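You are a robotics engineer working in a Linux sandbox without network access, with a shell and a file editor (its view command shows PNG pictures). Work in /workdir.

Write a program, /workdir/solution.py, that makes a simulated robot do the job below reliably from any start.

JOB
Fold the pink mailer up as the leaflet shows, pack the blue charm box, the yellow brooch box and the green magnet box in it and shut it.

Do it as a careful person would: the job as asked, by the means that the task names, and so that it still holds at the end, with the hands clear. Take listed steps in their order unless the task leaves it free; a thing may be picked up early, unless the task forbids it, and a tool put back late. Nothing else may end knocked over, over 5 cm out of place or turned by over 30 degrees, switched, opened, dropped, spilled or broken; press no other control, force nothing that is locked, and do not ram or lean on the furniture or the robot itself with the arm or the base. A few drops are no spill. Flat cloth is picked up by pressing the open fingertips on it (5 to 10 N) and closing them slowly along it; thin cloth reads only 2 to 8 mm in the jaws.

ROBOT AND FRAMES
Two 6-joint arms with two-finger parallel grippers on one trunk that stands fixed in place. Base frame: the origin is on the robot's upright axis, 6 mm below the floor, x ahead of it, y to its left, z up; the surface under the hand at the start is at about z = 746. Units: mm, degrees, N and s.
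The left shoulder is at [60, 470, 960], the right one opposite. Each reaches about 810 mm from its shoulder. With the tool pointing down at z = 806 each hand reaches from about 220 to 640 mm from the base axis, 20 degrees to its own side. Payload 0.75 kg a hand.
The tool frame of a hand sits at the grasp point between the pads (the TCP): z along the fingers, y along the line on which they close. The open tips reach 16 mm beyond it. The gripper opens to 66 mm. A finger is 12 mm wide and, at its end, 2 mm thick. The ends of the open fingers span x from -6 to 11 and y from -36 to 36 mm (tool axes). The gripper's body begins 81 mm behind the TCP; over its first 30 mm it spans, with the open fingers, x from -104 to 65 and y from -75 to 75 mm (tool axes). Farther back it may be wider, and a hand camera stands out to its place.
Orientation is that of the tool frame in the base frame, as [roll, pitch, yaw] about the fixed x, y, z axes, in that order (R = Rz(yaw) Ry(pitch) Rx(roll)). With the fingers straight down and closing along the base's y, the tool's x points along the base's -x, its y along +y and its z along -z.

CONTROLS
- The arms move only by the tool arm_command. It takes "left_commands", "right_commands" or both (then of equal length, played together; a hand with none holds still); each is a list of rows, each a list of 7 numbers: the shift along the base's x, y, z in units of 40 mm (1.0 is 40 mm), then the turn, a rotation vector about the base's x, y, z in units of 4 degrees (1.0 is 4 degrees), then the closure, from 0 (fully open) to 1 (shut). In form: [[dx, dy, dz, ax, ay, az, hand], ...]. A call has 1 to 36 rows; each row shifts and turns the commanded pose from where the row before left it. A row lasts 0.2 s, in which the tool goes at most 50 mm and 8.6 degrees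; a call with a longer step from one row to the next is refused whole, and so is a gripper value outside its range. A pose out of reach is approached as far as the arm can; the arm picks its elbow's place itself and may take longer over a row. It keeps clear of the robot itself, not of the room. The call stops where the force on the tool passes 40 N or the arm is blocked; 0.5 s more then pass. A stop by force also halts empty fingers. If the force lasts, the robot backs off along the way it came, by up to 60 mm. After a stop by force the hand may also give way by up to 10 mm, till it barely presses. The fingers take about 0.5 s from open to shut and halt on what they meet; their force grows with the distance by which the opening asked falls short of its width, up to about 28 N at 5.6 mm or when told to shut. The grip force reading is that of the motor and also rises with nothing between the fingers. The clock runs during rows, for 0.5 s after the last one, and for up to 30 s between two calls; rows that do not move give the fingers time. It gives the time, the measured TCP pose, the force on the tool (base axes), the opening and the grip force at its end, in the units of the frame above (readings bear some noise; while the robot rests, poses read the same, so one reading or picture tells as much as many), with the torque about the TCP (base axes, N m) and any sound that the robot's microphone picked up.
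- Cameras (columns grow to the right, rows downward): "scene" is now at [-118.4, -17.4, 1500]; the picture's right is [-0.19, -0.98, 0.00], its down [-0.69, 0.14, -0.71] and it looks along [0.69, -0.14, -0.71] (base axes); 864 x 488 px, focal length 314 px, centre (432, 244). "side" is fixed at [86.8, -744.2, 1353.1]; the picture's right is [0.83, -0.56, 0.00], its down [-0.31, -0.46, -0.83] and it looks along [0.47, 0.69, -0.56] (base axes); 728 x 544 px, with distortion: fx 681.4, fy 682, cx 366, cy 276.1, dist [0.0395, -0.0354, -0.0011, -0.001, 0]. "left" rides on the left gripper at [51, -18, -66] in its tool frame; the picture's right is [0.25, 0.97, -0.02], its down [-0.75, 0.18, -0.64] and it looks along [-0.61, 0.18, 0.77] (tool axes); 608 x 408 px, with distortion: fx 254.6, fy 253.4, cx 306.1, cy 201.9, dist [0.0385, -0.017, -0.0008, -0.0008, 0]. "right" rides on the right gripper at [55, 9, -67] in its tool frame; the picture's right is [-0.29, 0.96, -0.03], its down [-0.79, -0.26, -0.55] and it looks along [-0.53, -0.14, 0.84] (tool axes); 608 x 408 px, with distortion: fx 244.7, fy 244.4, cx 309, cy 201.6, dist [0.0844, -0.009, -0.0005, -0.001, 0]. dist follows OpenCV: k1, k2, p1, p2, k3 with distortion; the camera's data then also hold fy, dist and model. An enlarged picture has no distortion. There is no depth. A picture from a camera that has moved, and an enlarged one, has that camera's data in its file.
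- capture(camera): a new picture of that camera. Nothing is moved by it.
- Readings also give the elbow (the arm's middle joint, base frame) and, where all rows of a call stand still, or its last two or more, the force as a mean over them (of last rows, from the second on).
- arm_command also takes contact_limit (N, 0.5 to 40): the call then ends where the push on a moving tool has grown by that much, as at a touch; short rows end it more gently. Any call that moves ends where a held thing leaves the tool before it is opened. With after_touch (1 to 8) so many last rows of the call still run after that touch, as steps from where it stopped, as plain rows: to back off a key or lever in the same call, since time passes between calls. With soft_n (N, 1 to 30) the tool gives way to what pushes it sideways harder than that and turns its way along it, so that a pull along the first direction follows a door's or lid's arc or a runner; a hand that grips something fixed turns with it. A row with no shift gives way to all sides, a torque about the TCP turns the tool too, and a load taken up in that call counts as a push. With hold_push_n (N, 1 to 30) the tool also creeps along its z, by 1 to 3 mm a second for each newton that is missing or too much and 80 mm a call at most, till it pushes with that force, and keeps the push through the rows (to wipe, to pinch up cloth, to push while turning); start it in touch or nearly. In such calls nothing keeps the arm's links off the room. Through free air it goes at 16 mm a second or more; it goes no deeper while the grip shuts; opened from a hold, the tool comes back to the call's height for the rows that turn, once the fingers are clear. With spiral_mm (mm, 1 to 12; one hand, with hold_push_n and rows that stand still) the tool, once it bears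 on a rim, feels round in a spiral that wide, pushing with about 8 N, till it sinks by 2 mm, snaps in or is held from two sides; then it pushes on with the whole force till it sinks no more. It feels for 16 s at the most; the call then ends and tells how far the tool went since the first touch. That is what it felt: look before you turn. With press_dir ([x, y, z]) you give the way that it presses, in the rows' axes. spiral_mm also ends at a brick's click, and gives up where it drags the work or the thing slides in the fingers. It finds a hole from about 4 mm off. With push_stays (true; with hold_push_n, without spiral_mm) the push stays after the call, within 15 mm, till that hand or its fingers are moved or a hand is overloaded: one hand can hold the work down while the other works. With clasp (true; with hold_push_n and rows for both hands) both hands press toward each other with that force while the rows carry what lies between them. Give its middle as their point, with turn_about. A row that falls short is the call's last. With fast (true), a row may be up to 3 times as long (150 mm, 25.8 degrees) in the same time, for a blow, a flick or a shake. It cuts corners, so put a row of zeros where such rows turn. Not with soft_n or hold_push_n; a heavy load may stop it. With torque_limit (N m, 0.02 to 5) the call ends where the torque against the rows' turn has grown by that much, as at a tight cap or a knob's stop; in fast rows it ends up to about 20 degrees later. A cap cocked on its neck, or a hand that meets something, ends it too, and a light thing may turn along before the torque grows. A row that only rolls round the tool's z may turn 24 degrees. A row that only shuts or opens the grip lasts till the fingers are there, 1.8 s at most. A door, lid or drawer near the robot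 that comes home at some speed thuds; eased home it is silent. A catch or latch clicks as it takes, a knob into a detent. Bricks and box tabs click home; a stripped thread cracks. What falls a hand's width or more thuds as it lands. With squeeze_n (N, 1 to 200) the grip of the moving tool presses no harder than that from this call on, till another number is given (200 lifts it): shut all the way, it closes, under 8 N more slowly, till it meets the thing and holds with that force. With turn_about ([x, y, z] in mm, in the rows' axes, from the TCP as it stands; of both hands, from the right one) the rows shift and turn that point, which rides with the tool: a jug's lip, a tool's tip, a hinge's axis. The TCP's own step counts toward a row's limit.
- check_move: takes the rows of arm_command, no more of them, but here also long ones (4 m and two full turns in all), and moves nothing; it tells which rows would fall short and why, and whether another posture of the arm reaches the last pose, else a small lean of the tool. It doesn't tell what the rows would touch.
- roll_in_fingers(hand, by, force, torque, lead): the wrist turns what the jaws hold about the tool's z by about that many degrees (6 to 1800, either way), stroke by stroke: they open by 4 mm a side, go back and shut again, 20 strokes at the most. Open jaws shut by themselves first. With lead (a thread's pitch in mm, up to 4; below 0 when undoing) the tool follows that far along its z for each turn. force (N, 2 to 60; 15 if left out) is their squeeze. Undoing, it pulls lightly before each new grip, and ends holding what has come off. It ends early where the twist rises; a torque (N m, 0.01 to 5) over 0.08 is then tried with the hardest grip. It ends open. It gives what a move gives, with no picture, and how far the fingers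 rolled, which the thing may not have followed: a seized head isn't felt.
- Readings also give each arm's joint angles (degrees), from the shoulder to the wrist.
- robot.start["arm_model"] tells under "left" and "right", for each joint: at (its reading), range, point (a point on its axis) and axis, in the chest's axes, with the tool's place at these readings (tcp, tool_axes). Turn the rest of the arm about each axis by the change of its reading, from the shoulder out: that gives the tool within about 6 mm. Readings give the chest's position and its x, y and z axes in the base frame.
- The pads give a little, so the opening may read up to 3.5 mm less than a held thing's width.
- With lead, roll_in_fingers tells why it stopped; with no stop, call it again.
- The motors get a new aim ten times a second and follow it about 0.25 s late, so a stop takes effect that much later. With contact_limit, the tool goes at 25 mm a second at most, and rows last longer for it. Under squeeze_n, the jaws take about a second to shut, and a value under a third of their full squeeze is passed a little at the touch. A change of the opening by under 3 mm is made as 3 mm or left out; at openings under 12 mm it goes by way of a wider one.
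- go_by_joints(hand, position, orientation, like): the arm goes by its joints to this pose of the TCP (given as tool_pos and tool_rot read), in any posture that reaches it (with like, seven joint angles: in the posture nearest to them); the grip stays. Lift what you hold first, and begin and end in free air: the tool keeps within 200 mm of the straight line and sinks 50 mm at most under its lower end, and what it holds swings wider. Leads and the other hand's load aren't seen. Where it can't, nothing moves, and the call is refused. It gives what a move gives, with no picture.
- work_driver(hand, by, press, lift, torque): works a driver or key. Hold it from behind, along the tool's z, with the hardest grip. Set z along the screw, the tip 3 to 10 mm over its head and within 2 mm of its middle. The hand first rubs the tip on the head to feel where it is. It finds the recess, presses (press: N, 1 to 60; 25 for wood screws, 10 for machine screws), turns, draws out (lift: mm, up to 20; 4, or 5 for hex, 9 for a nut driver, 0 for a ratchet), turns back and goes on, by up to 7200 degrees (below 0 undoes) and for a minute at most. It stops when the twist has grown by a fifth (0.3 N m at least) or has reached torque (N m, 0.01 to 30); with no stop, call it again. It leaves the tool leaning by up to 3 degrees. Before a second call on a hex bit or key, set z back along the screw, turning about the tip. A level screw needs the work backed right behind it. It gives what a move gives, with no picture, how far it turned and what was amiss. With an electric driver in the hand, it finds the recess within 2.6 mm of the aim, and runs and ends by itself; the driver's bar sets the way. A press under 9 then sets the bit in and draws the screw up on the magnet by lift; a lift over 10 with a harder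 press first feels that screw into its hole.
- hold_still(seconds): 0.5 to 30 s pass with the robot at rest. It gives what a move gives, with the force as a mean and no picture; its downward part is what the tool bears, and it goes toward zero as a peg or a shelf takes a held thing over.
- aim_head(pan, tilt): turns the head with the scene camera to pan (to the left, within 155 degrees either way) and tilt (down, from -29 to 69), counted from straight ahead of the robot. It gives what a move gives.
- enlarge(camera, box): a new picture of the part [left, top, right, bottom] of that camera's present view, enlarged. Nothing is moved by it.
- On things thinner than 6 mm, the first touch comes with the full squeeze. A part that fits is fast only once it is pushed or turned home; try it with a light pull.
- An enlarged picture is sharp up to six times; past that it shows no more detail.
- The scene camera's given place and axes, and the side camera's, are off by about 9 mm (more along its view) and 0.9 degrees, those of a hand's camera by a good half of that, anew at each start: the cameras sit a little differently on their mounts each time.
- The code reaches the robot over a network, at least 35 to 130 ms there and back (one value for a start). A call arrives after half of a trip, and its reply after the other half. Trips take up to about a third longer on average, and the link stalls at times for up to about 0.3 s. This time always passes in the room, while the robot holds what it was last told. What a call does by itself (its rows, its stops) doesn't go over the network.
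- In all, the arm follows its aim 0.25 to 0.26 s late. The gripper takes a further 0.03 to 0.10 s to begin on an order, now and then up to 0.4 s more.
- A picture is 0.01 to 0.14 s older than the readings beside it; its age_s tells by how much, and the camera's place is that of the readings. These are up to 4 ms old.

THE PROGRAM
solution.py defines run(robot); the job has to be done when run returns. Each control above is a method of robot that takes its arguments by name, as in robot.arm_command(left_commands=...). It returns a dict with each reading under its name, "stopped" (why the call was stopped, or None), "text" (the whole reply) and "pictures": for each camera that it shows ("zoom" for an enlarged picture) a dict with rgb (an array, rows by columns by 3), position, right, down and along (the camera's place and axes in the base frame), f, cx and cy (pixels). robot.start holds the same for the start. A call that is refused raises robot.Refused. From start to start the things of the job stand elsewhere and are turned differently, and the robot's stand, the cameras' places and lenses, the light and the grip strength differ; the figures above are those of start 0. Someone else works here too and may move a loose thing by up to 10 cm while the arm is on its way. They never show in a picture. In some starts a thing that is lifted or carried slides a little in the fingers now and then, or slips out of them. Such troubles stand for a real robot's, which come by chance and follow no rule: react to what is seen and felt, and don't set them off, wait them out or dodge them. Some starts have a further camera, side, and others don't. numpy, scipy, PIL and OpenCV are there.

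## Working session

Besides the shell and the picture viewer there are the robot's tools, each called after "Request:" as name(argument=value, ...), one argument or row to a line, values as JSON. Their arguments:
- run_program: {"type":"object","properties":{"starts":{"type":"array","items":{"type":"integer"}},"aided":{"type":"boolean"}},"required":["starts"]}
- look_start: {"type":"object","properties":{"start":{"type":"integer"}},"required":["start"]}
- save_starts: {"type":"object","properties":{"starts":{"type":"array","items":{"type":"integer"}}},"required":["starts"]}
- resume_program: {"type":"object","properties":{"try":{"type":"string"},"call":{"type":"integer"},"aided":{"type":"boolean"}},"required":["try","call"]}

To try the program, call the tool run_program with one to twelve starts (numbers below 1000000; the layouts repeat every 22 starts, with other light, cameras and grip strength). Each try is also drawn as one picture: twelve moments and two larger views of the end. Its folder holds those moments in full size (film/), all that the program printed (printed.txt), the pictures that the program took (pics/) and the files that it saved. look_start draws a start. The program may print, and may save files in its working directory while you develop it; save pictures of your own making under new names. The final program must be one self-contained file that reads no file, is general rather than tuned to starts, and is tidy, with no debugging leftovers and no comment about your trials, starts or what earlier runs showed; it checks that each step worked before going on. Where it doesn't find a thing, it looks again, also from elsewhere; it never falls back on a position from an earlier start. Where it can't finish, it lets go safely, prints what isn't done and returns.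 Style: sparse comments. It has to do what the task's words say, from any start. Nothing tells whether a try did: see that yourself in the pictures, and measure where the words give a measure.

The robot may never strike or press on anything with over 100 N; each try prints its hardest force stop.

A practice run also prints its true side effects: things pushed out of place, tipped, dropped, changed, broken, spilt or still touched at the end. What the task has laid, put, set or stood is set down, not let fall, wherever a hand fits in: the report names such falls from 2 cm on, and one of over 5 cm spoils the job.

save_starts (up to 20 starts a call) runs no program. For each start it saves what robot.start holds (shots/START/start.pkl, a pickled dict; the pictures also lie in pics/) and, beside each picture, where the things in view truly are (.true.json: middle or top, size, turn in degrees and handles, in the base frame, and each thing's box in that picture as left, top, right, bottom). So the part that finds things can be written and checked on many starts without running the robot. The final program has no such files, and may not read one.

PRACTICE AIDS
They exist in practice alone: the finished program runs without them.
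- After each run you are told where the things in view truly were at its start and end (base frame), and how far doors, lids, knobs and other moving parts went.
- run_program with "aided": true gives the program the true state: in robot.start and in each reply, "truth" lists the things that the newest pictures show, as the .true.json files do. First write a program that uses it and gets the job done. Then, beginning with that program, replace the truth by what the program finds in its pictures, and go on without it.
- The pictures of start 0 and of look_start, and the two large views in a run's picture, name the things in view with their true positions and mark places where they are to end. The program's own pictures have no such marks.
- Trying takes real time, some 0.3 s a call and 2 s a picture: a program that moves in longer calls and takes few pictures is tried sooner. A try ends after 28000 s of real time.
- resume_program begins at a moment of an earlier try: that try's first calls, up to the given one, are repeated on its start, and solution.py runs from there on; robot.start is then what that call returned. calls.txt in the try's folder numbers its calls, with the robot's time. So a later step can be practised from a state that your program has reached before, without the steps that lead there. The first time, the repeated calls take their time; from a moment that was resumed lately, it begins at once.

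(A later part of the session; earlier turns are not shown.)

Request:
run_program(
  starts=[128,129,130,131,132,133,134,135,136,137,138,139],
)

```text
start 128: the program ran to its end; ended at 1555 s after 608 calls; force stops 1, the hardest at 44 N; side effects: none; picture: runs/117_start128/film.png
truly, at the start (base frame, mm): pink mailer middle [384.0, -319.0, 732.0], turned -117.0 degrees; blue charm box middle [340.0, 68.0, 744.0], turned -77.0 degrees; pink mailer inside top [387.0, -321.0, 734.0], turned -117.0 degrees; yellow brooch box middle [398.0, 66.0, 744.0], turned 100.0 degrees; green magnet box middle [471.0, 61.0, 744.0], turned 107.0 degrees; white order tray middle [409.0, 61.0, 737.0], turned -96.0 degrees; pink mailer right outer wall middle [328.0, -431.0, 732.0], turned to -0.0 degrees (shut 90.0, open 0.0); pink mailer front wall middle [305.0, -280.0, 732.0], turned to 0.0 degrees (shut 90.0, open 0.0); pink mailer back wall middle [463.0, -359.0, 732.0], turned to -0.0 degrees (shut 90.0, open 0.0); pink mailer right front ear middle [255.0, -384.0, 732.0], turned to -0.0 degrees (shut 90.0, open 0.0); pink mailer right back ear middle [410.0, -461.0, 732.0], turned to 0.0 degrees (shut 90.0, open 0.0); pink mailer right wall top middle [312.0, -462.0, 732.0], turned to 0.0 degrees (shut 90.0, open 0.0); pink mailer right inner wall middle [297.0, -493.0, 732.0], turned to 0.0 degrees (shut 90.0, open 0.0); pink mailer left front ear middle [358.0, -178.0, 732.0], turned to -0.0 degrees (shut 90.0, open 0.0); pink mailer left outer wall middle [440.0, -208.0, 732.0], turned to -0.0 degrees (shut 90.0, open 0.0); pink mailer left inner wall middle [471.0, -146.0, 732.0], turned to 0.0 degrees (shut 90.0, open 0.0)
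truly, at the end (base frame, mm): pink mailer middle [419.0, -157.0, 732.0], turned 119.0 degrees; blue charm box middle [440.0, -206.0, 743.0], turned 23.0 degrees; pink mailer inside top [415.0, -159.0, 734.0], turned 119.0 degrees; yellow brooch box middle [389.0, -114.0, 743.0], turned -146.0 degrees; green magnet box middle [420.0, -157.0, 743.0], turned 28.0 degrees; pink mailer left wall top middle [462.0, -236.0, 796.0], turned to 81.3 degrees (shut 90.0, open 0.0); pink mailer left back ear middle [435.0, -251.0, 762.0], turned to 89.5 degrees (shut 90.0, open 0.0); round doll plinth middle [592.0, 413.0, 789.0], turned -89.0 degrees; pink doll bodice middle [550.0, 298.0, 757.0], turned -89.0 degrees; pink mailer left outer wall middle [464.0, -239.0, 764.0], turned to 89.6 degrees (shut 90.0, open 0.0); pink mailer left lid wing middle [457.0, -230.0, 770.0], turned to 89.1 degrees (shut 90.0, open 0.0); pink mailer left inner wall middle [460.0, -233.0, 765.0], turned to 98.0 degrees (shut 90.0, open 0.0); white petticoat middle [618.0, 556.0, 746.0], turned -89.0 degrees; pink mailer back wall middle [370.0, -184.0, 764.0], turned to 90.9 degrees (shut 90.0, open 0.0); doll work board middle [625.0, 413.0, 740.0], turned -89.0 degrees; pink mailer left front ear middle [490.0, -221.0, 763.0], turned to 89.5 degrees (shut 90.0, open 0.0)
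truly, parts that move: pink mailer right outer wall turns from 90 (shut) to 0 (open) degrees: -0 at the start, -0 to 90.4 on the way, 89.6 at the end; pink mailer front wall turns from 90 (shut) to 0 (open) degrees: 0 at the start, -0.2 to 149.4 on the way, 89.4 at the end; pink mailer back wall turns from 90 (shut) to 0 (open) degrees: -0 at the start, -0.3 to 91.9 on the way, 90.9 at the end; pink mailer right front ear turns from 90 (shut) to 0 (open) degrees: -0 at the start, -31.9 to 150.8 on the way, 89.5 at the end; pink mailer right back ear turns from 90 (shut) to 0 (open) degrees: 0 at the start, -75.3 to 157.4 on the way, 89.5 at the end; pink mailer right wall top turns from 90 (shut) to 0 (open) degrees: 0 at the start, -0.4 to 99 on the way, 94.7 at the end; pink mailer right inner wall turns from 90 (shut) to 0 (open) degrees: 0 at the start, -0.1 to 100.6 on the way, 84.6 at the end; pink mailer left front ear turns from 90 (shut) to 0 (open) degrees: -0 at the start, -31.9 to 149.7 on the way, 89.5 at the end
Setback: the right arm was stopped in row 7 (right hand): the force on the tool passed its limit at 44 N (the readings are from after the stop); the commanded pose is now the measured one
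The mailer is folded, packed and shut.

start 129: the program ran to its end; ended at 1569 s after 610 calls; force stops 0; side effects: none; picture: runs/117_start129/film.png
truly, at the start (base frame, mm): pink mailer middle [397.0, -326.0, 744.0], turned -72.0 degrees; blue charm box middle [296.0, -60.0, 756.0], turned -65.0 degrees; pink mailer inside top [401.0, -325.0, 745.0], turned -72.0 degrees; yellow brooch box middle [458.0, -19.0, 756.0], turned 121.0 degrees; green magnet box middle [372.0, -26.0, 756.0], turned -80.0 degrees; white order tray middle [367.0, -21.0, 748.0], turned -77.0 degrees; pink mailer left inner wall middle [339.0, -141.0, 744.0], turned to 0.0 degrees (shut 90.0, open 0.0); pink mailer left wall top middle [349.0, -173.0, 744.0], turned to 0.0 degrees (shut 90.0, open 0.0); pink mailer left outer wall middle [359.0, -207.0, 744.0], turned to -0.0 degrees (shut 90.0, open 0.0); pink mailer right front ear middle [349.0, -462.0, 744.0], turned to -0.0 degrees (shut 90.0, open 0.0); pink mailer left front ear middle [280.0, -242.0, 744.0], turned to -0.0 degrees (shut 90.0, open 0.0); pink mailer front wall middle [314.0, -352.0, 744.0], turned to 0.0 degrees (shut 90.0, open 0.0); pink mailer left back ear middle [445.0, -190.0, 744.0], turned to 0.0 degrees (shut 90.0, open 0.0); pink mailer right outer wall middle [435.0, -445.0, 744.0], turned to -0.0 degrees (shut 90.0, open 0.0); pink mailer right wall top middle [446.0, -478.0, 744.0], turned to 0.0 degrees (shut 90.0, open 0.0); apple doll arm middle [489.0, 178.0, 763.0], turned -88.0 degrees
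truly, at the end (base frame, mm): pink mailer middle [423.0, -201.0, 744.0], turned 85.0 degrees; blue charm box middle [414.0, -256.0, 755.0], turned 173.0 degrees; pink mailer inside top [419.0, -201.0, 745.0], turned 85.0 degrees; yellow brooch box middle [415.0, -199.0, 755.0], turned 176.0 degrees; green magnet box middle [422.0, -152.0, 755.0], turned 176.0 degrees; pink mailer left wall top middle [416.0, -291.0, 807.0], turned to 80.2 degrees (shut 90.0, open 0.0); pink mailer left outer wall middle [415.0, -294.0, 775.0], turned to 89.6 degrees (shut 90.0, open 0.0); pink mailer left back ear middle [385.0, -288.0, 773.0], turned to 89.5 degrees (shut 90.0, open 0.0); pink mailer left lid wing middle [415.0, -283.0, 781.0], turned to 89.1 degrees (shut 90.0, open 0.0); pink mailer left inner wall middle [416.0, -287.0, 777.0], turned to 99.1 degrees (shut 90.0, open 0.0); pink mailer left front ear middle [447.0, -294.0, 774.0], turned to 89.5 degrees (shut 90.0, open 0.0); round doll plinth middle [538.0, 372.0, 801.0], turned -88.0 degrees; white petticoat middle [561.0, 518.0, 759.0], turned -88.0 degrees; pink mailer lid middle [423.0, -201.0, 804.0], turned to 91.4 degrees (shut 90.0, open 0.0); pink mailer back wall middle [367.0, -197.0, 775.0], turned to 90.9 degrees (shut 90.0, open 0.0); doll work board middle [572.0, 373.0, 752.0], turned -88.0 degrees
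truly, parts that move: pink mailer left inner wall turns from 90 (shut) to 0 (open) degrees: 0 at the start, 0 to 106.2 on the way, 99.1 at the end; pink mailer left wall top turns from 90 (shut) to 0 (open) degrees: 0 at the start, -0.3 to 98.8 on the way, 80.2 at the end; pink mailer left outer wall turns from 90 (shut) to 0 (open) degrees: -0 at the start, -13 to 90.4 on the way, 89.6 at the end; pink mailer right front ear turns from 90 (shut) to 0 (open) degrees: -0 at the start, -25.7 to 151.7 on the way, 89.5 at the end; pink mailer left front ear turns from 90 (shut) to 0 (open) degrees: -0 at the start, -25.7 to 150.6 on the way, 89.5 at the end; pink mailer front wall turns from 90 (shut) to 0 (open) degrees: 0 at the start, 0 to 147.3 on the way, 89.5 at the end; pink mailer left back ear turns from 90 (shut) to 0 (open) degrees: 0 at the start, -50.9 to 152.7 on the way, 89.5 at the end; pink mailer right outer wall turns from 90 (shut) to 0 (open) degrees: -0 at the start, -0.2 to 90.4 on the way, 89.6 at the end
The mailer is folded, packed and shut.

start 130: the program ran to its end; ended at 1545 s after 610 calls; force stops 0; side effects: none; picture: runs/117_start130/film.png
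truly, at the start (base frame, mm): pink mailer middle [378.0, -159.0, 738.0], turned -94.0 degrees; blue charm box middle [413.0, 172.0, 749.0], turned 142.0 degrees; pink mailer inside top [382.0, -160.0, 740.0], turned -94.0 degrees; yellow brooch box middle [276.0, 110.0, 749.0], turned 105.0 degrees; green magnet box middle [336.0, 129.0, 749.0], turned 107.0 degrees; white order tray middle [340.0, 142.0, 742.0], turned -80.0 degrees; pink mailer left inner wall middle [391.0, 34.0, 738.0], turned to 0.0 degrees (shut 90.0, open 0.0); pink mailer left wall top middle [389.0, 0.0, 738.0], turned to 0.0 degrees (shut 90.0, open 0.0); pink mailer left outer wall middle [386.0, -35.0, 738.0], turned to -0.0 degrees (shut 90.0, open 0.0); pink mailer left front ear middle [299.0, -39.0, 738.0], turned to -0.0 degrees (shut 90.0, open 0.0); pink mailer front wall middle [290.0, -153.0, 738.0], turned to 0.0 degrees (shut 90.0, open 0.0); pink mailer left back ear middle [472.0, -51.0, 738.0], turned to 0.0 degrees (shut 90.0, open 0.0); apple doll arm middle [416.0, 332.0, 758.0], turned -75.0 degrees; red hat flower middle [507.0, 301.0, 755.0], turned -75.0 degrees; pink mailer back wall middle [466.0, -165.0, 738.0], turned to -0.0 degrees (shut 90.0, open 0.0); pink mailer right front ear middle [283.0, -268.0, 738.0], turned to -0.0 degrees (shut 90.0, open 0.0)
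truly, at the end (base frame, mm): pink mailer middle [408.0, -212.0, 738.0], turned 93.0 degrees; blue charm box middle [408.0, -215.0, 748.0], turned -177.0 degrees; pink mailer inside top [404.0, -213.0, 740.0], turned 93.0 degrees; yellow brooch box middle [404.0, -264.0, 748.0], turned 180.0 degrees; green magnet box middle [402.0, -160.0, 748.0], turned -173.0 degrees; pink doll bodice middle [408.0, 414.0, 762.0], turned -75.0 degrees; round doll plinth middle [422.0, 546.0, 797.0], turned -75.0 degrees; plain doll arm middle [464.0, 437.0, 755.0], turned -75.0 degrees; pink mailer left wall top middle [413.0, -302.0, 802.0], turned to 80.0 degrees (shut 90.0, open 0.0); apple doll arm middle [416.0, 332.0, 758.0], turned -75.0 degrees; doll work board middle [457.0, 555.0, 747.0], turned -75.0 degrees; pink mailer left back ear middle [383.0, -304.0, 768.0], turned to 89.5 degrees (shut 90.0, open 0.0); pink mailer left outer wall middle [414.0, -306.0, 770.0], turned to 89.6 degrees (shut 90.0, open 0.0); pink mailer left lid wing middle [412.0, -295.0, 776.0], turned to 89.1 degrees (shut 90.0, open 0.0); pink mailer left inner wall middle [413.0, -299.0, 771.0], turned to 99.3 degrees (shut 90.0, open 0.0); yellow doll collar middle [495.0, 367.0, 753.0], turned -75.0 degrees
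truly, parts that move: pink mailer left inner wall turns from 90 (shut) to 0 (open) degrees: 0 at the start, 0 to 100.7 on the way, 99.3 at the end; pink mailer left wall top turns from 90 (shut) to 0 (open) degrees: 0 at the start, -0.4 to 98 on the way, 80 at the end; pink mailer left outer wall turns from 90 (shut) to 0 (open) degrees: -0 at the start, -6.8 to 90.3 on the way, 89.6 at the end; pink mailer left front ear turns from 90 (shut) to 0 (open) degrees: -0 at the start, -25.1 to 149.5 on the way, 89.5 at the end; pink mailer front wall turns from 90 (shut) to 0 (open) degrees: 0 at the start, 0 to 147.1 on the way, 89.4 at the end; pink mailer left back ear turns from 90 (shut) to 0 (open) degrees: 0 at the start, -68.9 to 155.5 on the way, 89.5 at the end; pink mailer back wall turns from 90 (shut) to 0 (open) degrees: -0 at the start, -0.5 to 91.8 on the way, 90.9 at the end; pink mailer right front ear turns from 90 (shut) to 0 (open) degrees: -0 at the start, -25.1 to 151.4 on the way, 89.5 at the end
Setback: the green magnet box has moved
The mailer is folded, packed and shut.

start 131: the program ran to its end; ended at 530 s after 222 calls; force stops 1, the hardest at 40 N; side effects: none; picture: runs/117_start131/film.png
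truly, at the start (base frame, mm): pink mailer middle [430.0, -229.0, 736.0], turned -94.0 degrees; blue charm box middle [357.0, 211.0, 747.0], turned 145.0 degrees; pink mailer inside top [434.0, -230.0, 738.0], turned -94.0 degrees; yellow brooch box middle [387.0, 67.0, 747.0], turned -127.0 degrees; green magnet box middle [377.0, 139.0, 747.0], turned -168.0 degrees; white order tray middle [377.0, 139.0, 740.0], turned -164.0 degrees; pink mailer left inner wall middle [444.0, -36.0, 736.0], turned to 0.0 degrees (shut 90.0, open 0.0); pink mailer left wall top middle [442.0, -70.0, 736.0], turned to 0.0 degrees (shut 90.0, open 0.0); pink mailer right outer wall middle [421.0, -354.0, 736.0], turned to -0.0 degrees (shut 90.0, open 0.0); pink mailer front wall middle [343.0, -223.0, 736.0], turned to 0.0 degrees (shut 90.0, open 0.0); pink mailer right front ear middle [336.0, -338.0, 736.0], turned to -0.0 degrees (shut 90.0, open 0.0); apple doll arm middle [552.0, 277.0, 757.0], turned -83.0 degrees; pink mailer right wall top middle [419.0, -389.0, 736.0], turned to 0.0 degrees (shut 90.0, open 0.0); pink mailer back wall middle [518.0, -236.0, 736.0], turned to -0.0 degrees (shut 90.0, open 0.0); pink mailer left outer wall middle [439.0, -105.0, 736.0], turned to -0.0 degrees (shut 90.0, open 0.0); pink mailer right back ear middle [508.0, -350.0, 736.0], turned to 0.0 degrees (shut 90.0, open 0.0)
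truly, at the end (base frame, mm): pink mailer middle [425.0, -202.0, 736.0], turned -88.0 degrees; blue charm box middle [356.0, 219.0, 747.0], turned 144.0 degrees; pink mailer inside top [429.0, -202.0, 738.0], turned -88.0 degrees; yellow brooch box middle [383.0, 75.0, 747.0], turned -128.0 degrees; green magnet box middle [375.0, 146.0, 747.0], turned -169.0 degrees; pink mailer right front ear middle [366.0, -318.0, 766.0], turned to -10.8 degrees (shut 90.0, open 0.0); pink mailer right inner wall middle [431.0, -396.0, 736.0], turned to 0.0 degrees (shut 90.0, open 0.0); pink mailer right wall top middle [430.0, -362.0, 736.0], turned to -0.0 degrees (shut 90.0, open 0.0); pink mailer right outer wall middle [429.0, -327.0, 736.0], turned to 0.0 degrees (shut 90.0, open 0.0); pink doll bodice middle [556.0, 356.0, 761.0], turned -83.0 degrees; round doll plinth middle [587.0, 480.0, 795.0], turned -83.0 degrees; pink mailer right back ear middle [515.0, -314.0, 737.0], turned to 0.2 degrees (shut 90.0, open 0.0); pink mailer front wall middle [368.0, -203.0, 768.0], turned to 87.3 degrees (shut 90.0, open 0.0); apple doll arm middle [552.0, 277.0, 757.0], turned -83.0 degrees; doll work board middle [621.0, 484.0, 745.0], turned -83.0 degrees; plain doll arm middle [612.0, 371.0, 754.0], turned -83.0 degrees
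truly, parts that move: pink mailer left inner wall turns from 90 (shut) to 0 (open) degrees: 0 at the start, 0 to 2.9 on the way, 0 at the end; pink mailer left wall top turns from 90 (shut) to 0 (open) degrees: 0 at the start, -0.4 to 2.4 on the way, -0 at the end; pink mailer right outer wall turns from 90 (shut) to 0 (open) degrees: -0 at the start, -0.4 to 0.3 on the way, 0 at the end; pink mailer front wall turns from 90 (shut) to 0 (open) degrees: 0 at the start, 0 to 147.1 on the way, 87.3 at the end; pink mailer right front ear turns from 90 (shut) to 0 (open) degrees: -0 at the start, -25.1 to -0 on the way, -10.8 at the end; pink mailer right wall top turns from 90 (shut) to 0 (open) degrees: 0 at the start, 0 to 0 on the way, -0 at the end; pink mailer back wall turns from 90 (shut) to 0 (open) degrees: -0 at the start, -1.2 to -0 on the way, -0 at the end; pink mailer left outer wall turns from 90 (shut) to 0 (open) degrees: -0 at the start, -3.4 to 2.1 on the way, 0 at the end
Setback: the right arm was stopped in row 10 (right hand): the force on the tool passed its limit at 40 N (the readings are from after the stop); the commanded pose is now the measured one
Setback: the hand has no clear way
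Setback: the hand has no clear way
Setback: the hand has no clear way
Setback: the hand has no clear way
Setback: the hand has no clear way
Setback: the hand has no clear way
Setback: the hand has no clear way
Setback: could not fold the back wall
Not done: could not fold the back wall. The mailer is not folded or packed or shut.

start 132: the program ran to its end; ended at 1407 s after 566 calls; force stops 0; side effects: none; picture: runs/117_start132/film.png
truly, at the start (base frame, mm): pink mailer middle [407.0, -212.0, 747.0], turned -87.0 degrees; blue charm box middle [514.0, 93.0, 759.0], turned -51.0 degrees; pink mailer inside top [411.0, -212.0, 749.0], turned -87.0 degrees; yellow brooch box middle [340.0, 71.0, 759.0], turned -22.0 degrees; green magnet box middle [420.0, 90.0, 759.0], turned 131.0 degrees; pink mailer front wall middle [320.0, -217.0, 747.0], turned to 0.0 degrees (shut 90.0, open 0.0); pink mailer left front ear middle [314.0, -102.0, 747.0], turned to -0.0 degrees (shut 90.0, open 0.0); pink mailer left outer wall middle [400.0, -87.0, 747.0], turned to -0.0 degrees (shut 90.0, open 0.0); pink mailer back wall middle [495.0, -207.0, 747.0], turned to -0.0 degrees (shut 90.0, open 0.0); pink mailer right front ear middle [327.0, -332.0, 747.0], turned to -0.0 degrees (shut 90.0, open 0.0); pink mailer left wall top middle [398.0, -52.0, 747.0], turned to 0.0 degrees (shut 90.0, open 0.0); pink mailer right outer wall middle [414.0, -337.0, 747.0], turned to -0.0 degrees (shut 90.0, open 0.0); pink mailer left back ear middle [487.0, -92.0, 747.0], turned to 0.0 degrees (shut 90.0, open 0.0); pink mailer left inner wall middle [397.0, -18.0, 747.0], turned to 0.0 degrees (shut 90.0, open 0.0); pink mailer right wall top middle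 [416.0, -372.0, 747.0], turned to 0.0 degrees (shut 90.0, open 0.0); pink mailer right back ear middle [500.0, -322.0, 747.0], turned to 0.0 degrees (shut 90.0, open 0.0)
truly, at the end (base frame, mm): pink mailer middle [381.0, -112.0, 747.0], turned 114.0 degrees; blue charm box middle [375.0, -115.0, 757.0], turned 24.0 degrees; pink mailer inside top [378.0, -114.0, 749.0], turned 114.0 degrees; yellow brooch box middle [401.0, -161.0, 757.0], turned 23.0 degrees; green magnet box middle [358.0, -63.0, 757.0], turned 23.0 degrees; round doll plinth middle [585.0, 451.0, 804.0], turned -87.0 degrees; pink doll bodice middle [549.0, 336.0, 771.0], turned -87.0 degrees; pink mailer left wall top middle [418.0, -195.0, 811.0], turned to 80.7 degrees (shut 90.0, open 0.0); pink mailer left back ear middle [390.0, -207.0, 777.0], turned to 89.5 degrees (shut 90.0, open 0.0); pink mailer left outer wall middle [419.0, -198.0, 779.0], turned to 89.6 degrees (shut 90.0, open 0.0); pink mailer left lid wing middle [414.0, -188.0, 785.0], turned to 89.1 degrees (shut 90.0, open 0.0); pink mailer left inner wall middle [417.0, -191.0, 780.0], turned to 98.6 degrees (shut 90.0, open 0.0); doll work board middle [618.0, 453.0, 755.0], turned -87.0 degrees; white petticoat middle [605.0, 594.0, 761.0], turned -87.0 degrees; apple doll arm middle [542.0, 261.0, 767.0], turned -87.0 degrees; pink mailer left front ear middle [447.0, -182.0, 778.0], turned to 89.5 degrees (shut 90.0, open 0.0)
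truly, parts that move: pink mailer front wall turns from 90 (shut) to 0 (open) degrees: 0 at the start, 0 to 147.5 on the way, 89.4 at the end; pink mailer left front ear turns from 90 (shut) to 0 (open) degrees: -0 at the start, -26.3 to 148.8 on the way, 89.5 at the end; pink mailer left outer wall turns from 90 (shut) to 0 (open) degrees: -0 at the start, -8 to 90.4 on the way, 89.6 at the end; pink mailer back wall turns from 90 (shut) to 0 (open) degrees: -0 at the start, -0.5 to 91.7 on the way, 90.9 at the end; pink mailer right front ear turns from 90 (shut) to 0 (open) degrees: -0 at the start, -26.3 to 151.5 on the way, 89.5 at the end; pink mailer left wall top turns from 90 (shut) to 0 (open) degrees: 0 at the start, -0.4 to 98 on the way, 80.7 at the end; pink mailer right outer wall turns from 90 (shut) to 0 (open) degrees: -0 at the start, -0 to 90.4 on the way, 89.6 at the end; pink mailer left back ear turns from 90 (shut) to 0 (open) degrees: 0 at the start, -76.5 to 152.7 on the way, 89.5 at the end
Setback: the blue charm box is not under the fingers
The mailer is folded, packed and shut.

start 133: the program ran to its end; ended at 1559 s after 618 calls; force stops 1, the hardest at 47 N; side effects: none; picture: runs/117_start133/film.png
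truly, at the start (base frame, mm): pink mailer middle [328.0, -200.0, 740.0], turned -97.0 degrees; blue charm box middle [357.0, 235.0, 751.0], turned 132.0 degrees; pink mailer inside top [332.0, -200.0, 741.0], turned -97.0 degrees; yellow brooch box middle [285.0, 113.0, 751.0], turned 52.0 degrees; green magnet box middle [322.0, 180.0, 751.0], turned 125.0 degrees; pink mailer back wall middle [415.0, -211.0, 740.0], turned to -0.0 degrees (shut 90.0, open 0.0); pink mailer left back ear middle [427.0, -96.0, 740.0], turned to 0.0 degrees (shut 90.0, open 0.0); pink mailer left outer wall middle [343.0, -76.0, 740.0], turned to -0.0 degrees (shut 90.0, open 0.0); white order tray middle [328.0, 162.0, 744.0], turned 147.0 degrees; pink mailer lid middle [501.0, -221.0, 740.0], turned to -0.0 degrees (shut 90.0, open 0.0); pink mailer front wall middle [241.0, -189.0, 740.0], turned to 0.0 degrees (shut 90.0, open 0.0); pink mailer right back ear middle [400.0, -324.0, 740.0], turned to 0.0 degrees (shut 90.0, open 0.0); pink mailer right outer wall middle [313.0, -324.0, 740.0], turned to -0.0 degrees (shut 90.0, open 0.0); pink mailer left wall top middle [347.0, -41.0, 740.0], turned to 0.0 degrees (shut 90.0, open 0.0); pink mailer left lid wing middle [514.0, -116.0, 740.0], turned to 0.0 degrees (shut 90.0, open 0.0); pink mailer left front ear middle [255.0, -75.0, 740.0], turned to -0.0 degrees (shut 90.0, open 0.0)
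truly, at the end (base frame, mm): pink mailer middle [409.0, -191.0, 740.0], turned 90.0 degrees; blue charm box middle [408.0, -190.0, 750.0], turned 0.0 degrees; pink mailer inside top [405.0, -191.0, 741.0], turned 90.0 degrees; yellow brooch box middle [397.0, -241.0, 750.0], turned 174.0 degrees; green magnet box middle [410.0, -137.0, 750.0], turned -2.0 degrees; pink mailer left wall top middle [409.0, -281.0, 803.0], turned to 80.1 degrees (shut 90.0, open 0.0); pink mailer left back ear middle [378.0, -281.0, 769.0], turned to 89.5 degrees (shut 90.0, open 0.0); pink mailer left outer wall middle [409.0, -284.0, 771.0], turned to 89.6 degrees (shut 90.0, open 0.0); pink mailer left lid wing middle [408.0, -273.0, 777.0], turned to 89.1 degrees (shut 90.0, open 0.0); pink mailer left inner wall middle [409.0, -277.0, 773.0], turned to 99.2 degrees (shut 90.0, open 0.0); pink mailer left front ear middle [441.0, -281.0, 770.0], turned to 89.5 degrees (shut 90.0, open 0.0); round doll plinth middle [541.0, 462.0, 796.0], turned -89.0 degrees; pink doll bodice middle [500.0, 348.0, 764.0], turned -89.0 degrees; pink mailer lid middle [409.0, -191.0, 800.0], turned to 91.4 degrees (shut 90.0, open 0.0); doll work board middle [574.0, 462.0, 748.0], turned -89.0 degrees; white petticoat middle [568.0, 604.0, 754.0], turned -89.0 degrees
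truly, parts that move: pink mailer back wall turns from 90 (shut) to 0 (open) degrees: -0 at the start, -0.7 to 91.8 on the way, 90.9 at the end; pink mailer left back ear turns from 90 (shut) to 0 (open) degrees: 0 at the start, -75.6 to 155.3 on the way, 89.5 at the end; pink mailer left outer wall turns from 90 (shut) to 0 (open) degrees: -0 at the start, -13.4 to 90.3 on the way, 89.6 at the end; pink mailer lid turns from 90 (shut) to 0 (open) degrees: -0 at the start, -80 to 91.5 on the way, 91.4 at the end; pink mailer front wall turns from 90 (shut) to 0 (open) degrees: 0 at the start, 0 to 148.4 on the way, 89.4 at the end; pink mailer right back ear turns from 90 (shut) to 0 (open) degrees: 0 at the start, -75.6 to 155.1 on the way, 89.5 at the end; pink mailer right outer wall turns from 90 (shut) to 0 (open) degrees: -0 at the start, -0 to 90.4 on the way, 89.6 at the end; pink mailer left wall top turns from 90 (shut) to 0 (open) degrees: 0 at the start, -0.5 to 98.1 on the way, 80.1 at the end
Setback: the right arm was stopped in row 2 (right hand): the force on the tool passed its limit at 47 N (the readings are from after the stop); the commanded pose is now the measured one
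The mailer is folded, packed and shut.

start 134: the program ran to its end; ended at 2490 s after 1041 calls; force stops 0; side effects: none; picture: runs/117_start134/film.png
truly, at the start (base frame, mm): pink mailer middle [372.0, -267.0, 734.0], turned -108.0 degrees; blue charm box middle [302.0, 51.0, 745.0], turned 89.0 degrees; pink mailer inside top [376.0, -268.0, 735.0], turned -108.0 degrees; yellow brooch box middle [371.0, 60.0, 745.0], turned 106.0 degrees; green magnet box middle [230.0, 27.0, 745.0], turned -87.0 degrees; white order tray middle [299.0, 47.0, 738.0], turned -89.0 degrees; pink mailer back wall middle [456.0, -293.0, 734.0], turned to -0.0 degrees (shut 90.0, open 0.0); pink mailer left inner wall middle [431.0, -82.0, 734.0], turned to 0.0 degrees (shut 90.0, open 0.0); pink mailer right back ear middle [420.0, -402.0, 734.0], turned to 0.0 degrees (shut 90.0, open 0.0); pink mailer left wall top middle [421.0, -114.0, 734.0], turned to 0.0 degrees (shut 90.0, open 0.0); pink mailer lid middle [539.0, -319.0, 734.0], turned to -0.0 degrees (shut 90.0, open 0.0); pink mailer left front ear middle [324.0, -131.0, 734.0], turned to -0.0 degrees (shut 90.0, open 0.0); pink mailer right lid wing middle [507.0, -420.0, 734.0], turned to 0.0 degrees (shut 90.0, open 0.0); pink mailer right outer wall middle [334.0, -386.0, 734.0], turned to -0.0 degrees (shut 90.0, open 0.0); pink mailer left outer wall middle [410.0, -147.0, 734.0], turned to -0.0 degrees (shut 90.0, open 0.0); pink mailer left back ear middle [490.0, -183.0, 734.0], turned to 0.0 degrees (shut 90.0, open 0.0)
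truly, at the end (base frame, mm): pink mailer middle [398.0, -134.0, 734.0], turned 102.0 degrees; blue charm box middle [408.0, -182.0, 745.0], turned 15.0 degrees; pink mailer inside top [394.0, -135.0, 735.0], turned 102.0 degrees; yellow brooch box middle [377.0, -89.0, 745.0], turned -163.0 degrees; green magnet box middle [230.0, 27.0, 745.0], turned -87.0 degrees; pink mailer left lid wing middle [330.0, -233.0, 849.0], turned to 86.9 degrees (shut 90.0, open 0.0); round doll plinth middle [480.0, 425.0, 791.0], turned -87.0 degrees; white petticoat middle [503.0, 576.0, 749.0], turned -87.0 degrees; pink mailer left wall top middle [416.0, -222.0, 797.0], turned to 80.3 degrees (shut 90.0, open 0.0); pink doll bodice middle [441.0, 303.0, 759.0], turned -87.0 degrees; doll work board middle [515.0, 426.0, 742.0], turned -87.0 degrees; pink mailer tuck flap middle [260.0, -162.0, 891.0], turned to 59.7 degrees (shut 90.0, open 0.0); pink mailer left back ear middle [385.0, -228.0, 764.0], turned to 89.5 degrees (shut 90.0, open 0.0); pink mailer left outer wall middle [416.0, -225.0, 765.0], turned to 89.6 degrees (shut 90.0, open 0.0); pink mailer left inner wall middle [415.0, -218.0, 767.0], turned to 99.0 degrees (shut 90.0, open 0.0); plain doll arm middle [498.0, 314.0, 751.0], turned -87.0 degrees
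truly, parts that move: pink mailer back wall turns from 90 (shut) to 0 (open) degrees: -0 at the start, -1.5 to 92.1 on the way, 90.3 at the end; pink mailer left inner wall turns from 90 (shut) to 0 (open) degrees: 0 at the start, 0 to 111 on the way, 99 at the end; pink mailer right back ear turns from 90 (shut) to 0 (open) degrees: 0 at the start, -77.5 to 155.2 on the way, 89.5 at the end; pink mailer left wall top turns from 90 (shut) to 0 (open) degrees: 0 at the start, -0.4 to 98.2 on the way, 80.3 at the end; pink mailer lid turns from 90 (shut) to 0 (open) degrees: -0 at the start, -78.2 to 9.9 on the way, -53.1 at the end; pink mailer left front ear turns from 90 (shut) to 0 (open) degrees: -0 at the start, -27.8 to 151.1 on the way, 89.5 at the end; pink mailer right lid wing turns from 90 (shut) to 0 (open) degrees: 0 at the start, -7.1 to 149 on the way, 88.1 at the end; pink mailer right outer wall turns from 90 (shut) to 0 (open) degrees: -0 at the start, -0.1 to 90.4 on the way, 89.6 at the end
Setback: the green magnet box cannot be found
Setback: the green magnet box cannot be found
Setback: the green magnet box cannot be found
Setback: the green magnet box cannot be found
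Setback: the green magnet box cannot be found
Not done: the green magnet box cannot be found. The mailer is not packed or shut.

start 135: the program ran to its end; ended at 1702 s after 649 calls; force stops 1, the hardest at 42 N; side effects: none; picture: runs/117_start135/film.png
truly, at the start (base frame, mm): pink mailer middle [404.0, -231.0, 735.0], turned -104.0 degrees; blue charm box middle [519.0, 41.0, 746.0], turned -116.0 degrees; pink mailer inside top [408.0, -232.0, 736.0], turned -104.0 degrees; yellow brooch box middle [358.0, 82.0, 746.0], turned -101.0 degrees; green magnet box middle [436.0, 68.0, 746.0], turned 82.0 degrees; white order tray middle [440.0, 59.0, 739.0], turned 79.0 degrees; pink mailer left inner wall middle [450.0, -43.0, 735.0], turned to 0.0 degrees (shut 90.0, open 0.0); pink mailer left front ear middle [347.0, -99.0, 735.0], turned to -0.0 degrees (shut 90.0, open 0.0); pink mailer left wall top middle [442.0, -76.0, 735.0], turned to 0.0 degrees (shut 90.0, open 0.0); pink mailer left outer wall middle [434.0, -110.0, 735.0], turned to -0.0 degrees (shut 90.0, open 0.0); pink mailer front wall middle [319.0, -210.0, 735.0], turned to 0.0 degrees (shut 90.0, open 0.0); pink mailer right front ear middle [292.0, -322.0, 735.0], turned to -0.0 degrees (shut 90.0, open 0.0); pink mailer right outer wall middle [374.0, -352.0, 735.0], turned to -0.0 degrees (shut 90.0, open 0.0); apple doll arm middle [503.0, 281.0, 756.0], turned -86.0 degrees; pink mailer right wall top middle [365.0, -386.0, 735.0], turned to 0.0 degrees (shut 90.0, open 0.0); pink mailer left back ear middle [515.0, -140.0, 735.0], turned to 0.0 degrees (shut 90.0, open 0.0)
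truly, at the end (base frame, mm): pink mailer middle [377.0, -129.0, 735.0], turned 126.0 degrees; blue charm box middle [373.0, -133.0, 745.0], turned 36.0 degrees; pink mailer inside top [374.0, -131.0, 736.0], turned 126.0 degrees; yellow brooch box middle [402.0, -178.0, 745.0], turned 30.0 degrees; green magnet box middle [341.0, -91.0, 745.0], turned -139.0 degrees; pink doll bodice middle [510.0, 363.0, 760.0], turned -86.0 degrees; round doll plinth middle [547.0, 489.0, 791.0], turned -86.0 degrees; pink mailer left back ear middle [406.0, -220.0, 764.0], turned to 89.5 degrees (shut 90.0, open 0.0); pink mailer left wall top middle [431.0, -202.0, 798.0], turned to 80.0 degrees (shut 90.0, open 0.0); apple doll arm middle [503.0, 281.0, 756.0], turned -86.0 degrees; plain doll arm middle [569.0, 376.0, 753.0], turned -86.0 degrees; doll work board middle [583.0, 491.0, 743.0], turned -86.0 degrees; pink mailer left outer wall middle [433.0, -204.0, 766.0], turned to 89.6 degrees (shut 90.0, open 0.0); pink mailer left lid wing middle [425.0, -196.0, 772.0], turned to 89.1 degrees (shut 90.0, open 0.0); pink mailer left inner wall middle [429.0, -199.0, 768.0], turned to 99.3 degrees (shut 90.0, open 0.0); white petticoat middle [567.0, 644.0, 750.0], turned -86.0 degrees
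truly, parts that move: pink mailer left inner wall turns from 90 (shut) to 0 (open) degrees: 0 at the start, 0 to 100.6 on the way, 99.3 at the end; pink mailer left front ear turns from 90 (shut) to 0 (open) degrees: -0 at the start, -27.8 to 150.4 on the way, 89.5 at the end; pink mailer left wall top turns from 90 (shut) to 0 (open) degrees: 0 at the start, -0.4 to 98.6 on the way, 80 at the end; pink mailer left outer wall turns from 90 (shut) to 0 (open) degrees: -0 at the start, -12.3 to 90.4 on the way, 89.6 at the end; pink mailer front wall turns from 90 (shut) to 0 (open) degrees: 0 at the start, 0 to 148.4 on the way, 89.4 at the end; pink mailer right front ear turns from 90 (shut) to 0 (open) degrees: -0 at the start, -27.8 to 151.3 on the way, 89.5 at the end; pink mailer right outer wall turns from 90 (shut) to 0 (open) degrees: -0 at the start, -0 to 90.4 on the way, 89.6 at the end; pink mailer right wall top turns from 90 (shut) to 0 (open) degrees: 0 at the start, -0.6 to 96.3 on the way, 94.5 at the end
Setback: the right arm was stopped in row 6 (right hand): the force on the tool passed its limit at 42 N (the readings are from after the stop); the commanded pose is now the measured one
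Setback: the green magnet box has moved
The mailer is folded, packed and shut.

start 136: the program ran to its end; ended at 1585 s after 615 calls; force stops 0; side effects: none; picture: runs/117_start136/film.png
truly, at the start (base frame, mm): pink mailer middle [352.0, -175.0, 738.0], turned -107.0 degrees; blue charm box middle [356.0, 130.0, 749.0], turned -27.0 degrees; pink mailer inside top [356.0, -176.0, 739.0], turned -107.0 degrees; yellow brooch box middle [432.0, 106.0, 749.0], turned 86.0 degrees; green magnet box middle [269.0, 134.0, 749.0], turned 88.0 degrees; pink mailer back wall middle [436.0, -201.0, 738.0], turned to -0.0 degrees (shut 90.0, open 0.0); white order tray middle [344.0, 126.0, 742.0], turned -96.0 degrees; pink mailer front wall middle [268.0, -148.0, 738.0], turned to 0.0 degrees (shut 90.0, open 0.0); pink mailer right outer wall middle [314.0, -294.0, 738.0], turned to -0.0 degrees (shut 90.0, open 0.0); pink mailer right back ear middle [400.0, -310.0, 738.0], turned to 0.0 degrees (shut 90.0, open 0.0); pink mailer left outer wall middle [389.0, -55.0, 738.0], turned to -0.0 degrees (shut 90.0, open 0.0); pink mailer left back ear middle [469.0, -91.0, 738.0], turned to 0.0 degrees (shut 90.0, open 0.0); pink mailer left inner wall middle [410.0, 11.0, 738.0], turned to 0.0 degrees (shut 90.0, open 0.0); pink mailer lid middle [518.0, -227.0, 738.0], turned to -0.0 degrees (shut 90.0, open 0.0); pink mailer right front ear middle [235.0, -258.0, 738.0], turned to -0.0 degrees (shut 90.0, open 0.0); pink mailer right wall top middle [304.0, -327.0, 738.0], turned to 0.0 degrees (shut 90.0, open 0.0)
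truly, at the end (base frame, mm): pink mailer middle [408.0, -149.0, 738.0], turned 106.0 degrees; blue charm box middle [391.0, -99.0, 748.0], turned 16.0 degrees; pink mailer inside top [404.0, -150.0, 739.0], turned 106.0 degrees; yellow brooch box middle [408.0, -149.0, 748.0], turned 16.0 degrees; green magnet box middle [422.0, -199.0, 748.0], turned -165.0 degrees; pink doll bodice middle [484.0, 409.0, 761.0], turned -91.0 degrees; teal t-shirt middle [518.0, -583.0, 758.0], its own corners (two of the hem, then the upper outer ends) [[468.0, -606.0, 739.0], [522.0, -578.0, 738.0], [550.0, -646.0, 737.0], [476.0, -468.0, 738.0]], the middle of its top edge [564.0, -549.0, 738.0], 22% lying open; round doll plinth middle [528.0, 522.0, 793.0], turned -91.0 degrees; apple doll arm middle [471.0, 335.0, 757.0], turned -91.0 degrees; pink mailer left wall top middle [433.0, -236.0, 801.0], turned to 80.7 degrees (shut 90.0, open 0.0); pink mailer left back ear middle [403.0, -244.0, 767.0], turned to 89.5 degrees (shut 90.0, open 0.0); plain doll arm middle [538.0, 416.0, 754.0], turned -91.0 degrees; pink mailer left outer wall middle [433.0, -239.0, 769.0], turned to 89.6 degrees (shut 90.0, open 0.0); pink mailer left lid wing middle [429.0, -229.0, 775.0], turned to 89.1 degrees (shut 90.0, open 0.0); pink mailer left inner wall middle [432.0, -232.0, 771.0], turned to 98.6 degrees (shut 90.0, open 0.0); doll work board middle [560.0, 521.0, 746.0], turned -91.0 degrees
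truly, parts that move: pink mailer back wall turns from 90 (shut) to 0 (open) degrees: -0 at the start, -0.7 to 91.6 on the way, 91 at the end; pink mailer front wall turns from 90 (shut) to 0 (open) degrees: 0 at the start, 0 to 148.4 on the way, 89.4 at the end; pink mailer right outer wall turns from 90 (shut) to 0 (open) degrees: -0 at the start, -0.3 to 90.4 on the way, 89.6 at the end; pink mailer right back ear turns from 90 (shut) to 0 (open) degrees: 0 at the start, -71.8 to 155.1 on the way, 89.5 at the end; pink mailer left outer wall turns from 90 (shut) to 0 (open) degrees: -0 at the start, -15.1 to 90.4 on the way, 89.6 at the end; pink mailer left back ear turns from 90 (shut) to 0 (open) degrees: 0 at the start, -71.8 to 153.5 on the way, 89.5 at the end; pink mailer left inner wall turns from 90 (shut) to 0 (open) degrees: 0 at the start, 0 to 111 on the way, 98.6 at the end; pink mailer lid turns from 90 (shut) to 0 (open) degrees: -0 at the start, -91.6 to 91.5 on the way, 91.3 at the end
The mailer is folded, packed and shut.

start 137: the program ran to its end; ended at 1670 s after 652 calls; force stops 0; side effects: none; picture: runs/117_start137/film.png
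truly, at the start (base frame, mm): pink mailer middle [306.0, -220.0, 736.0], turned -100.0 degrees; blue charm box middle [308.0, 103.0, 748.0], turned -125.0 degrees; pink mailer inside top [310.0, -221.0, 738.0], turned -100.0 degrees; yellow brooch box middle [350.0, 237.0, 748.0], turned 151.0 degrees; green magnet box middle [330.0, 182.0, 748.0], turned -22.0 degrees; white order tray middle [330.0, 182.0, 741.0], turned -23.0 degrees; pink mailer left outer wall middle [328.0, -97.0, 736.0], turned to -0.0 degrees (shut 90.0, open 0.0); pink mailer left wall top middle [334.0, -63.0, 736.0], turned to 0.0 degrees (shut 90.0, open 0.0); pink mailer left back ear middle [411.0, -122.0, 736.0], turned to 0.0 degrees (shut 90.0, open 0.0); pink mailer left front ear middle [241.0, -92.0, 736.0], turned to -0.0 degrees (shut 90.0, open 0.0); pink mailer left inner wall middle [340.0, -29.0, 736.0], turned to 0.0 degrees (shut 90.0, open 0.0); pink mailer back wall middle [393.0, -236.0, 736.0], turned to -0.0 degrees (shut 90.0, open 0.0); pink mailer front wall middle [219.0, -205.0, 736.0], turned to 0.0 degrees (shut 90.0, open 0.0); pink mailer left lid wing middle [496.0, -148.0, 736.0], turned to 0.0 degrees (shut 90.0, open 0.0); apple doll arm middle [508.0, 286.0, 756.0], turned -93.0 degrees; pink mailer lid middle [477.0, -251.0, 736.0], turned to -0.0 degrees (shut 90.0, open 0.0)
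truly, at the end (base frame, mm): pink mailer middle [420.0, -138.0, 736.0], turned 113.0 degrees; blue charm box middle [438.0, -188.0, 747.0], turned 21.0 degrees; pink mailer inside top [416.0, -139.0, 738.0], turned 113.0 degrees; yellow brooch box middle [422.0, -138.0, 747.0], turned 24.0 degrees; green magnet box middle [398.0, -89.0, 747.0], turned 24.0 degrees; pink doll bodice middle [525.0, 363.0, 760.0], turned -93.0 degrees; teal t-shirt middle [516.0, -625.0, 757.0], its own corners (two of the hem, then the upper outer ends) [[464.0, -645.0, 738.0], [520.0, -620.0, 737.0], [545.0, -689.0, 736.0], [479.0, -508.0, 736.0]], the middle of its top edge [563.0, -593.0, 737.0], 22% lying open; round doll plinth middle [577.0, 478.0, 795.0], turned -93.0 degrees; apple doll arm middle [508.0, 286.0, 756.0], turned -93.0 degrees; pink mailer left wall top middle [456.0, -220.0, 800.0], turned to 79.8 degrees (shut 90.0, open 0.0); pink mailer left back ear middle [428.0, -233.0, 766.0], turned to 89.5 degrees (shut 90.0, open 0.0); plain doll arm middle [583.0, 368.0, 753.0], turned -93.0 degrees; pink mailer left outer wall middle [457.0, -223.0, 768.0], turned to 89.6 degrees (shut 90.0, open 0.0); pink mailer left lid wing middle [452.0, -214.0, 774.0], turned to 89.1 degrees (shut 90.0, open 0.0); doll work board middle [611.0, 476.0, 745.0], turned -93.0 degrees; pink mailer left inner wall middle [454.0, -217.0, 770.0], turned to 99.4 degrees (shut 90.0, open 0.0)
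truly, parts that move: pink mailer left outer wall turns from 90 (shut) to 0 (open) degrees: -0 at the start, -12.1 to 90.4 on the way, 89.6 at the end; pink mailer left wall top turns from 90 (shut) to 0 (open) degrees: 0 at the start, -0.4 to 98.1 on the way, 79.8 at the end; pink mailer left back ear turns from 90 (shut) to 0 (open) degrees: 0 at the start, -77.8 to 152.7 on the way, 89.5 at the end; pink mailer left front ear turns from 90 (shut) to 0 (open) degrees: -0 at the start, -28.2 to 150 on the way, 89.5 at the end; pink mailer left inner wall turns from 90 (shut) to 0 (open) degrees: 0 at the start, 0 to 102.2 on the way, 99.4 at the end; pink mailer back wall turns from 90 (shut) to 0 (open) degrees: -0 at the start, -0.3 to 92.3 on the way, 90.9 at the end; pink mailer front wall turns from 90 (shut) to 0 (open) degrees: 0 at the start, 0 to 148.6 on the way, 89.4 at the end; pink mailer left lid wing turns from 90 (shut) to 0 (open) degrees: 0 at the start, 0 to 146.6 on the way, 89.1 at the end
Setback: the green magnet box has moved
The mailer is folded, packed and shut.

start 138: the program ran to its end; ended at 1524 s after 590 calls; force stops 1, the hardest at 40 N; side effects: none; picture: runs/117_start138/film.png
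truly, at the start (base frame, mm): pink mailer middle [410.0, -276.0, 751.0], turned -31.0 degrees; blue charm box middle [426.0, 77.0, 763.0], turned 74.0 degrees; pink mailer inside top [412.0, -272.0, 752.0], turned -31.0 degrees; yellow brooch box middle [506.0, 64.0, 763.0], turned 4.0 degrees; green magnet box middle [361.0, 48.0, 763.0], turned 92.0 degrees; white order tray middle [426.0, 68.0, 755.0], turned -76.0 degrees; pink mailer front wall middle [365.0, -351.0, 751.0], turned to 0.0 degrees (shut 90.0, open 0.0); pink mailer left lid wing middle [411.0, -72.0, 751.0], turned to 0.0 degrees (shut 90.0, open 0.0); pink mailer left front ear middle [267.0, -290.0, 751.0], turned to -0.0 degrees (shut 90.0, open 0.0); pink mailer left outer wall middle [304.0, -211.0, 751.0], turned to -0.0 degrees (shut 90.0, open 0.0); pink mailer left back ear middle [357.0, -142.0, 751.0], turned to 0.0 degrees (shut 90.0, open 0.0); pink mailer right front ear middle [464.0, -409.0, 751.0], turned to -0.0 degrees (shut 90.0, open 0.0); pink mailer back wall middle [456.0, -200.0, 751.0], turned to -0.0 degrees (shut 90.0, open 0.0); pink mailer right outer wall middle [517.0, -341.0, 751.0], turned to -0.0 degrees (shut 90.0, open 0.0); pink mailer left wall top middle [274.0, -193.0, 751.0], turned to -0.0 degrees (shut 90.0, open 0.0); pink mailer left inner wall middle [244.0, -175.0, 751.0], turned to -0.0 degrees (shut 90.0, open 0.0)
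truly, at the end (base frame, mm): pink mailer middle [398.0, -149.0, 751.0], turned 103.0 degrees; blue charm box middle [377.0, -99.0, 762.0], turned -162.0 degrees; pink mailer inside top [394.0, -150.0, 752.0], turned 103.0 degrees; yellow brooch box middle [394.0, -150.0, 762.0], turned 13.0 degrees; green magnet box middle [405.0, -203.0, 762.0], turned -169.0 degrees; pink mailer left wall top middle [419.0, -236.0, 815.0], turned to 80.2 degrees (shut 90.0, open 0.0); pink mailer left back ear middle [389.0, -243.0, 781.0], turned to 89.5 degrees (shut 90.0, open 0.0); pink mailer left outer wall middle [420.0, -240.0, 783.0], turned to 89.6 degrees (shut 90.0, open 0.0); pink mailer left lid wing middle [416.0, -229.0, 789.0], turned to 89.1 degrees (shut 90.0, open 0.0); pink mailer left inner wall middle [418.0, -233.0, 784.0], turned to 99.0 degrees (shut 90.0, open 0.0); pink doll bodice middle [555.0, 364.0, 776.0], turned -89.0 degrees; pink mailer left front ear middle [450.0, -229.0, 781.0], turned to 89.5 degrees (shut 90.0, open 0.0); round doll plinth middle [600.0, 487.0, 808.0], turned -89.0 degrees; apple doll arm middle [543.0, 283.0, 772.0], turned -89.0 degrees; pink mailer back wall middle [343.0, -162.0, 783.0], turned to 91.0 degrees (shut 90.0, open 0.0); pink mailer lid middle [397.0, -149.0, 812.0], turned to 91.3 degrees (shut 90.0, open 0.0)
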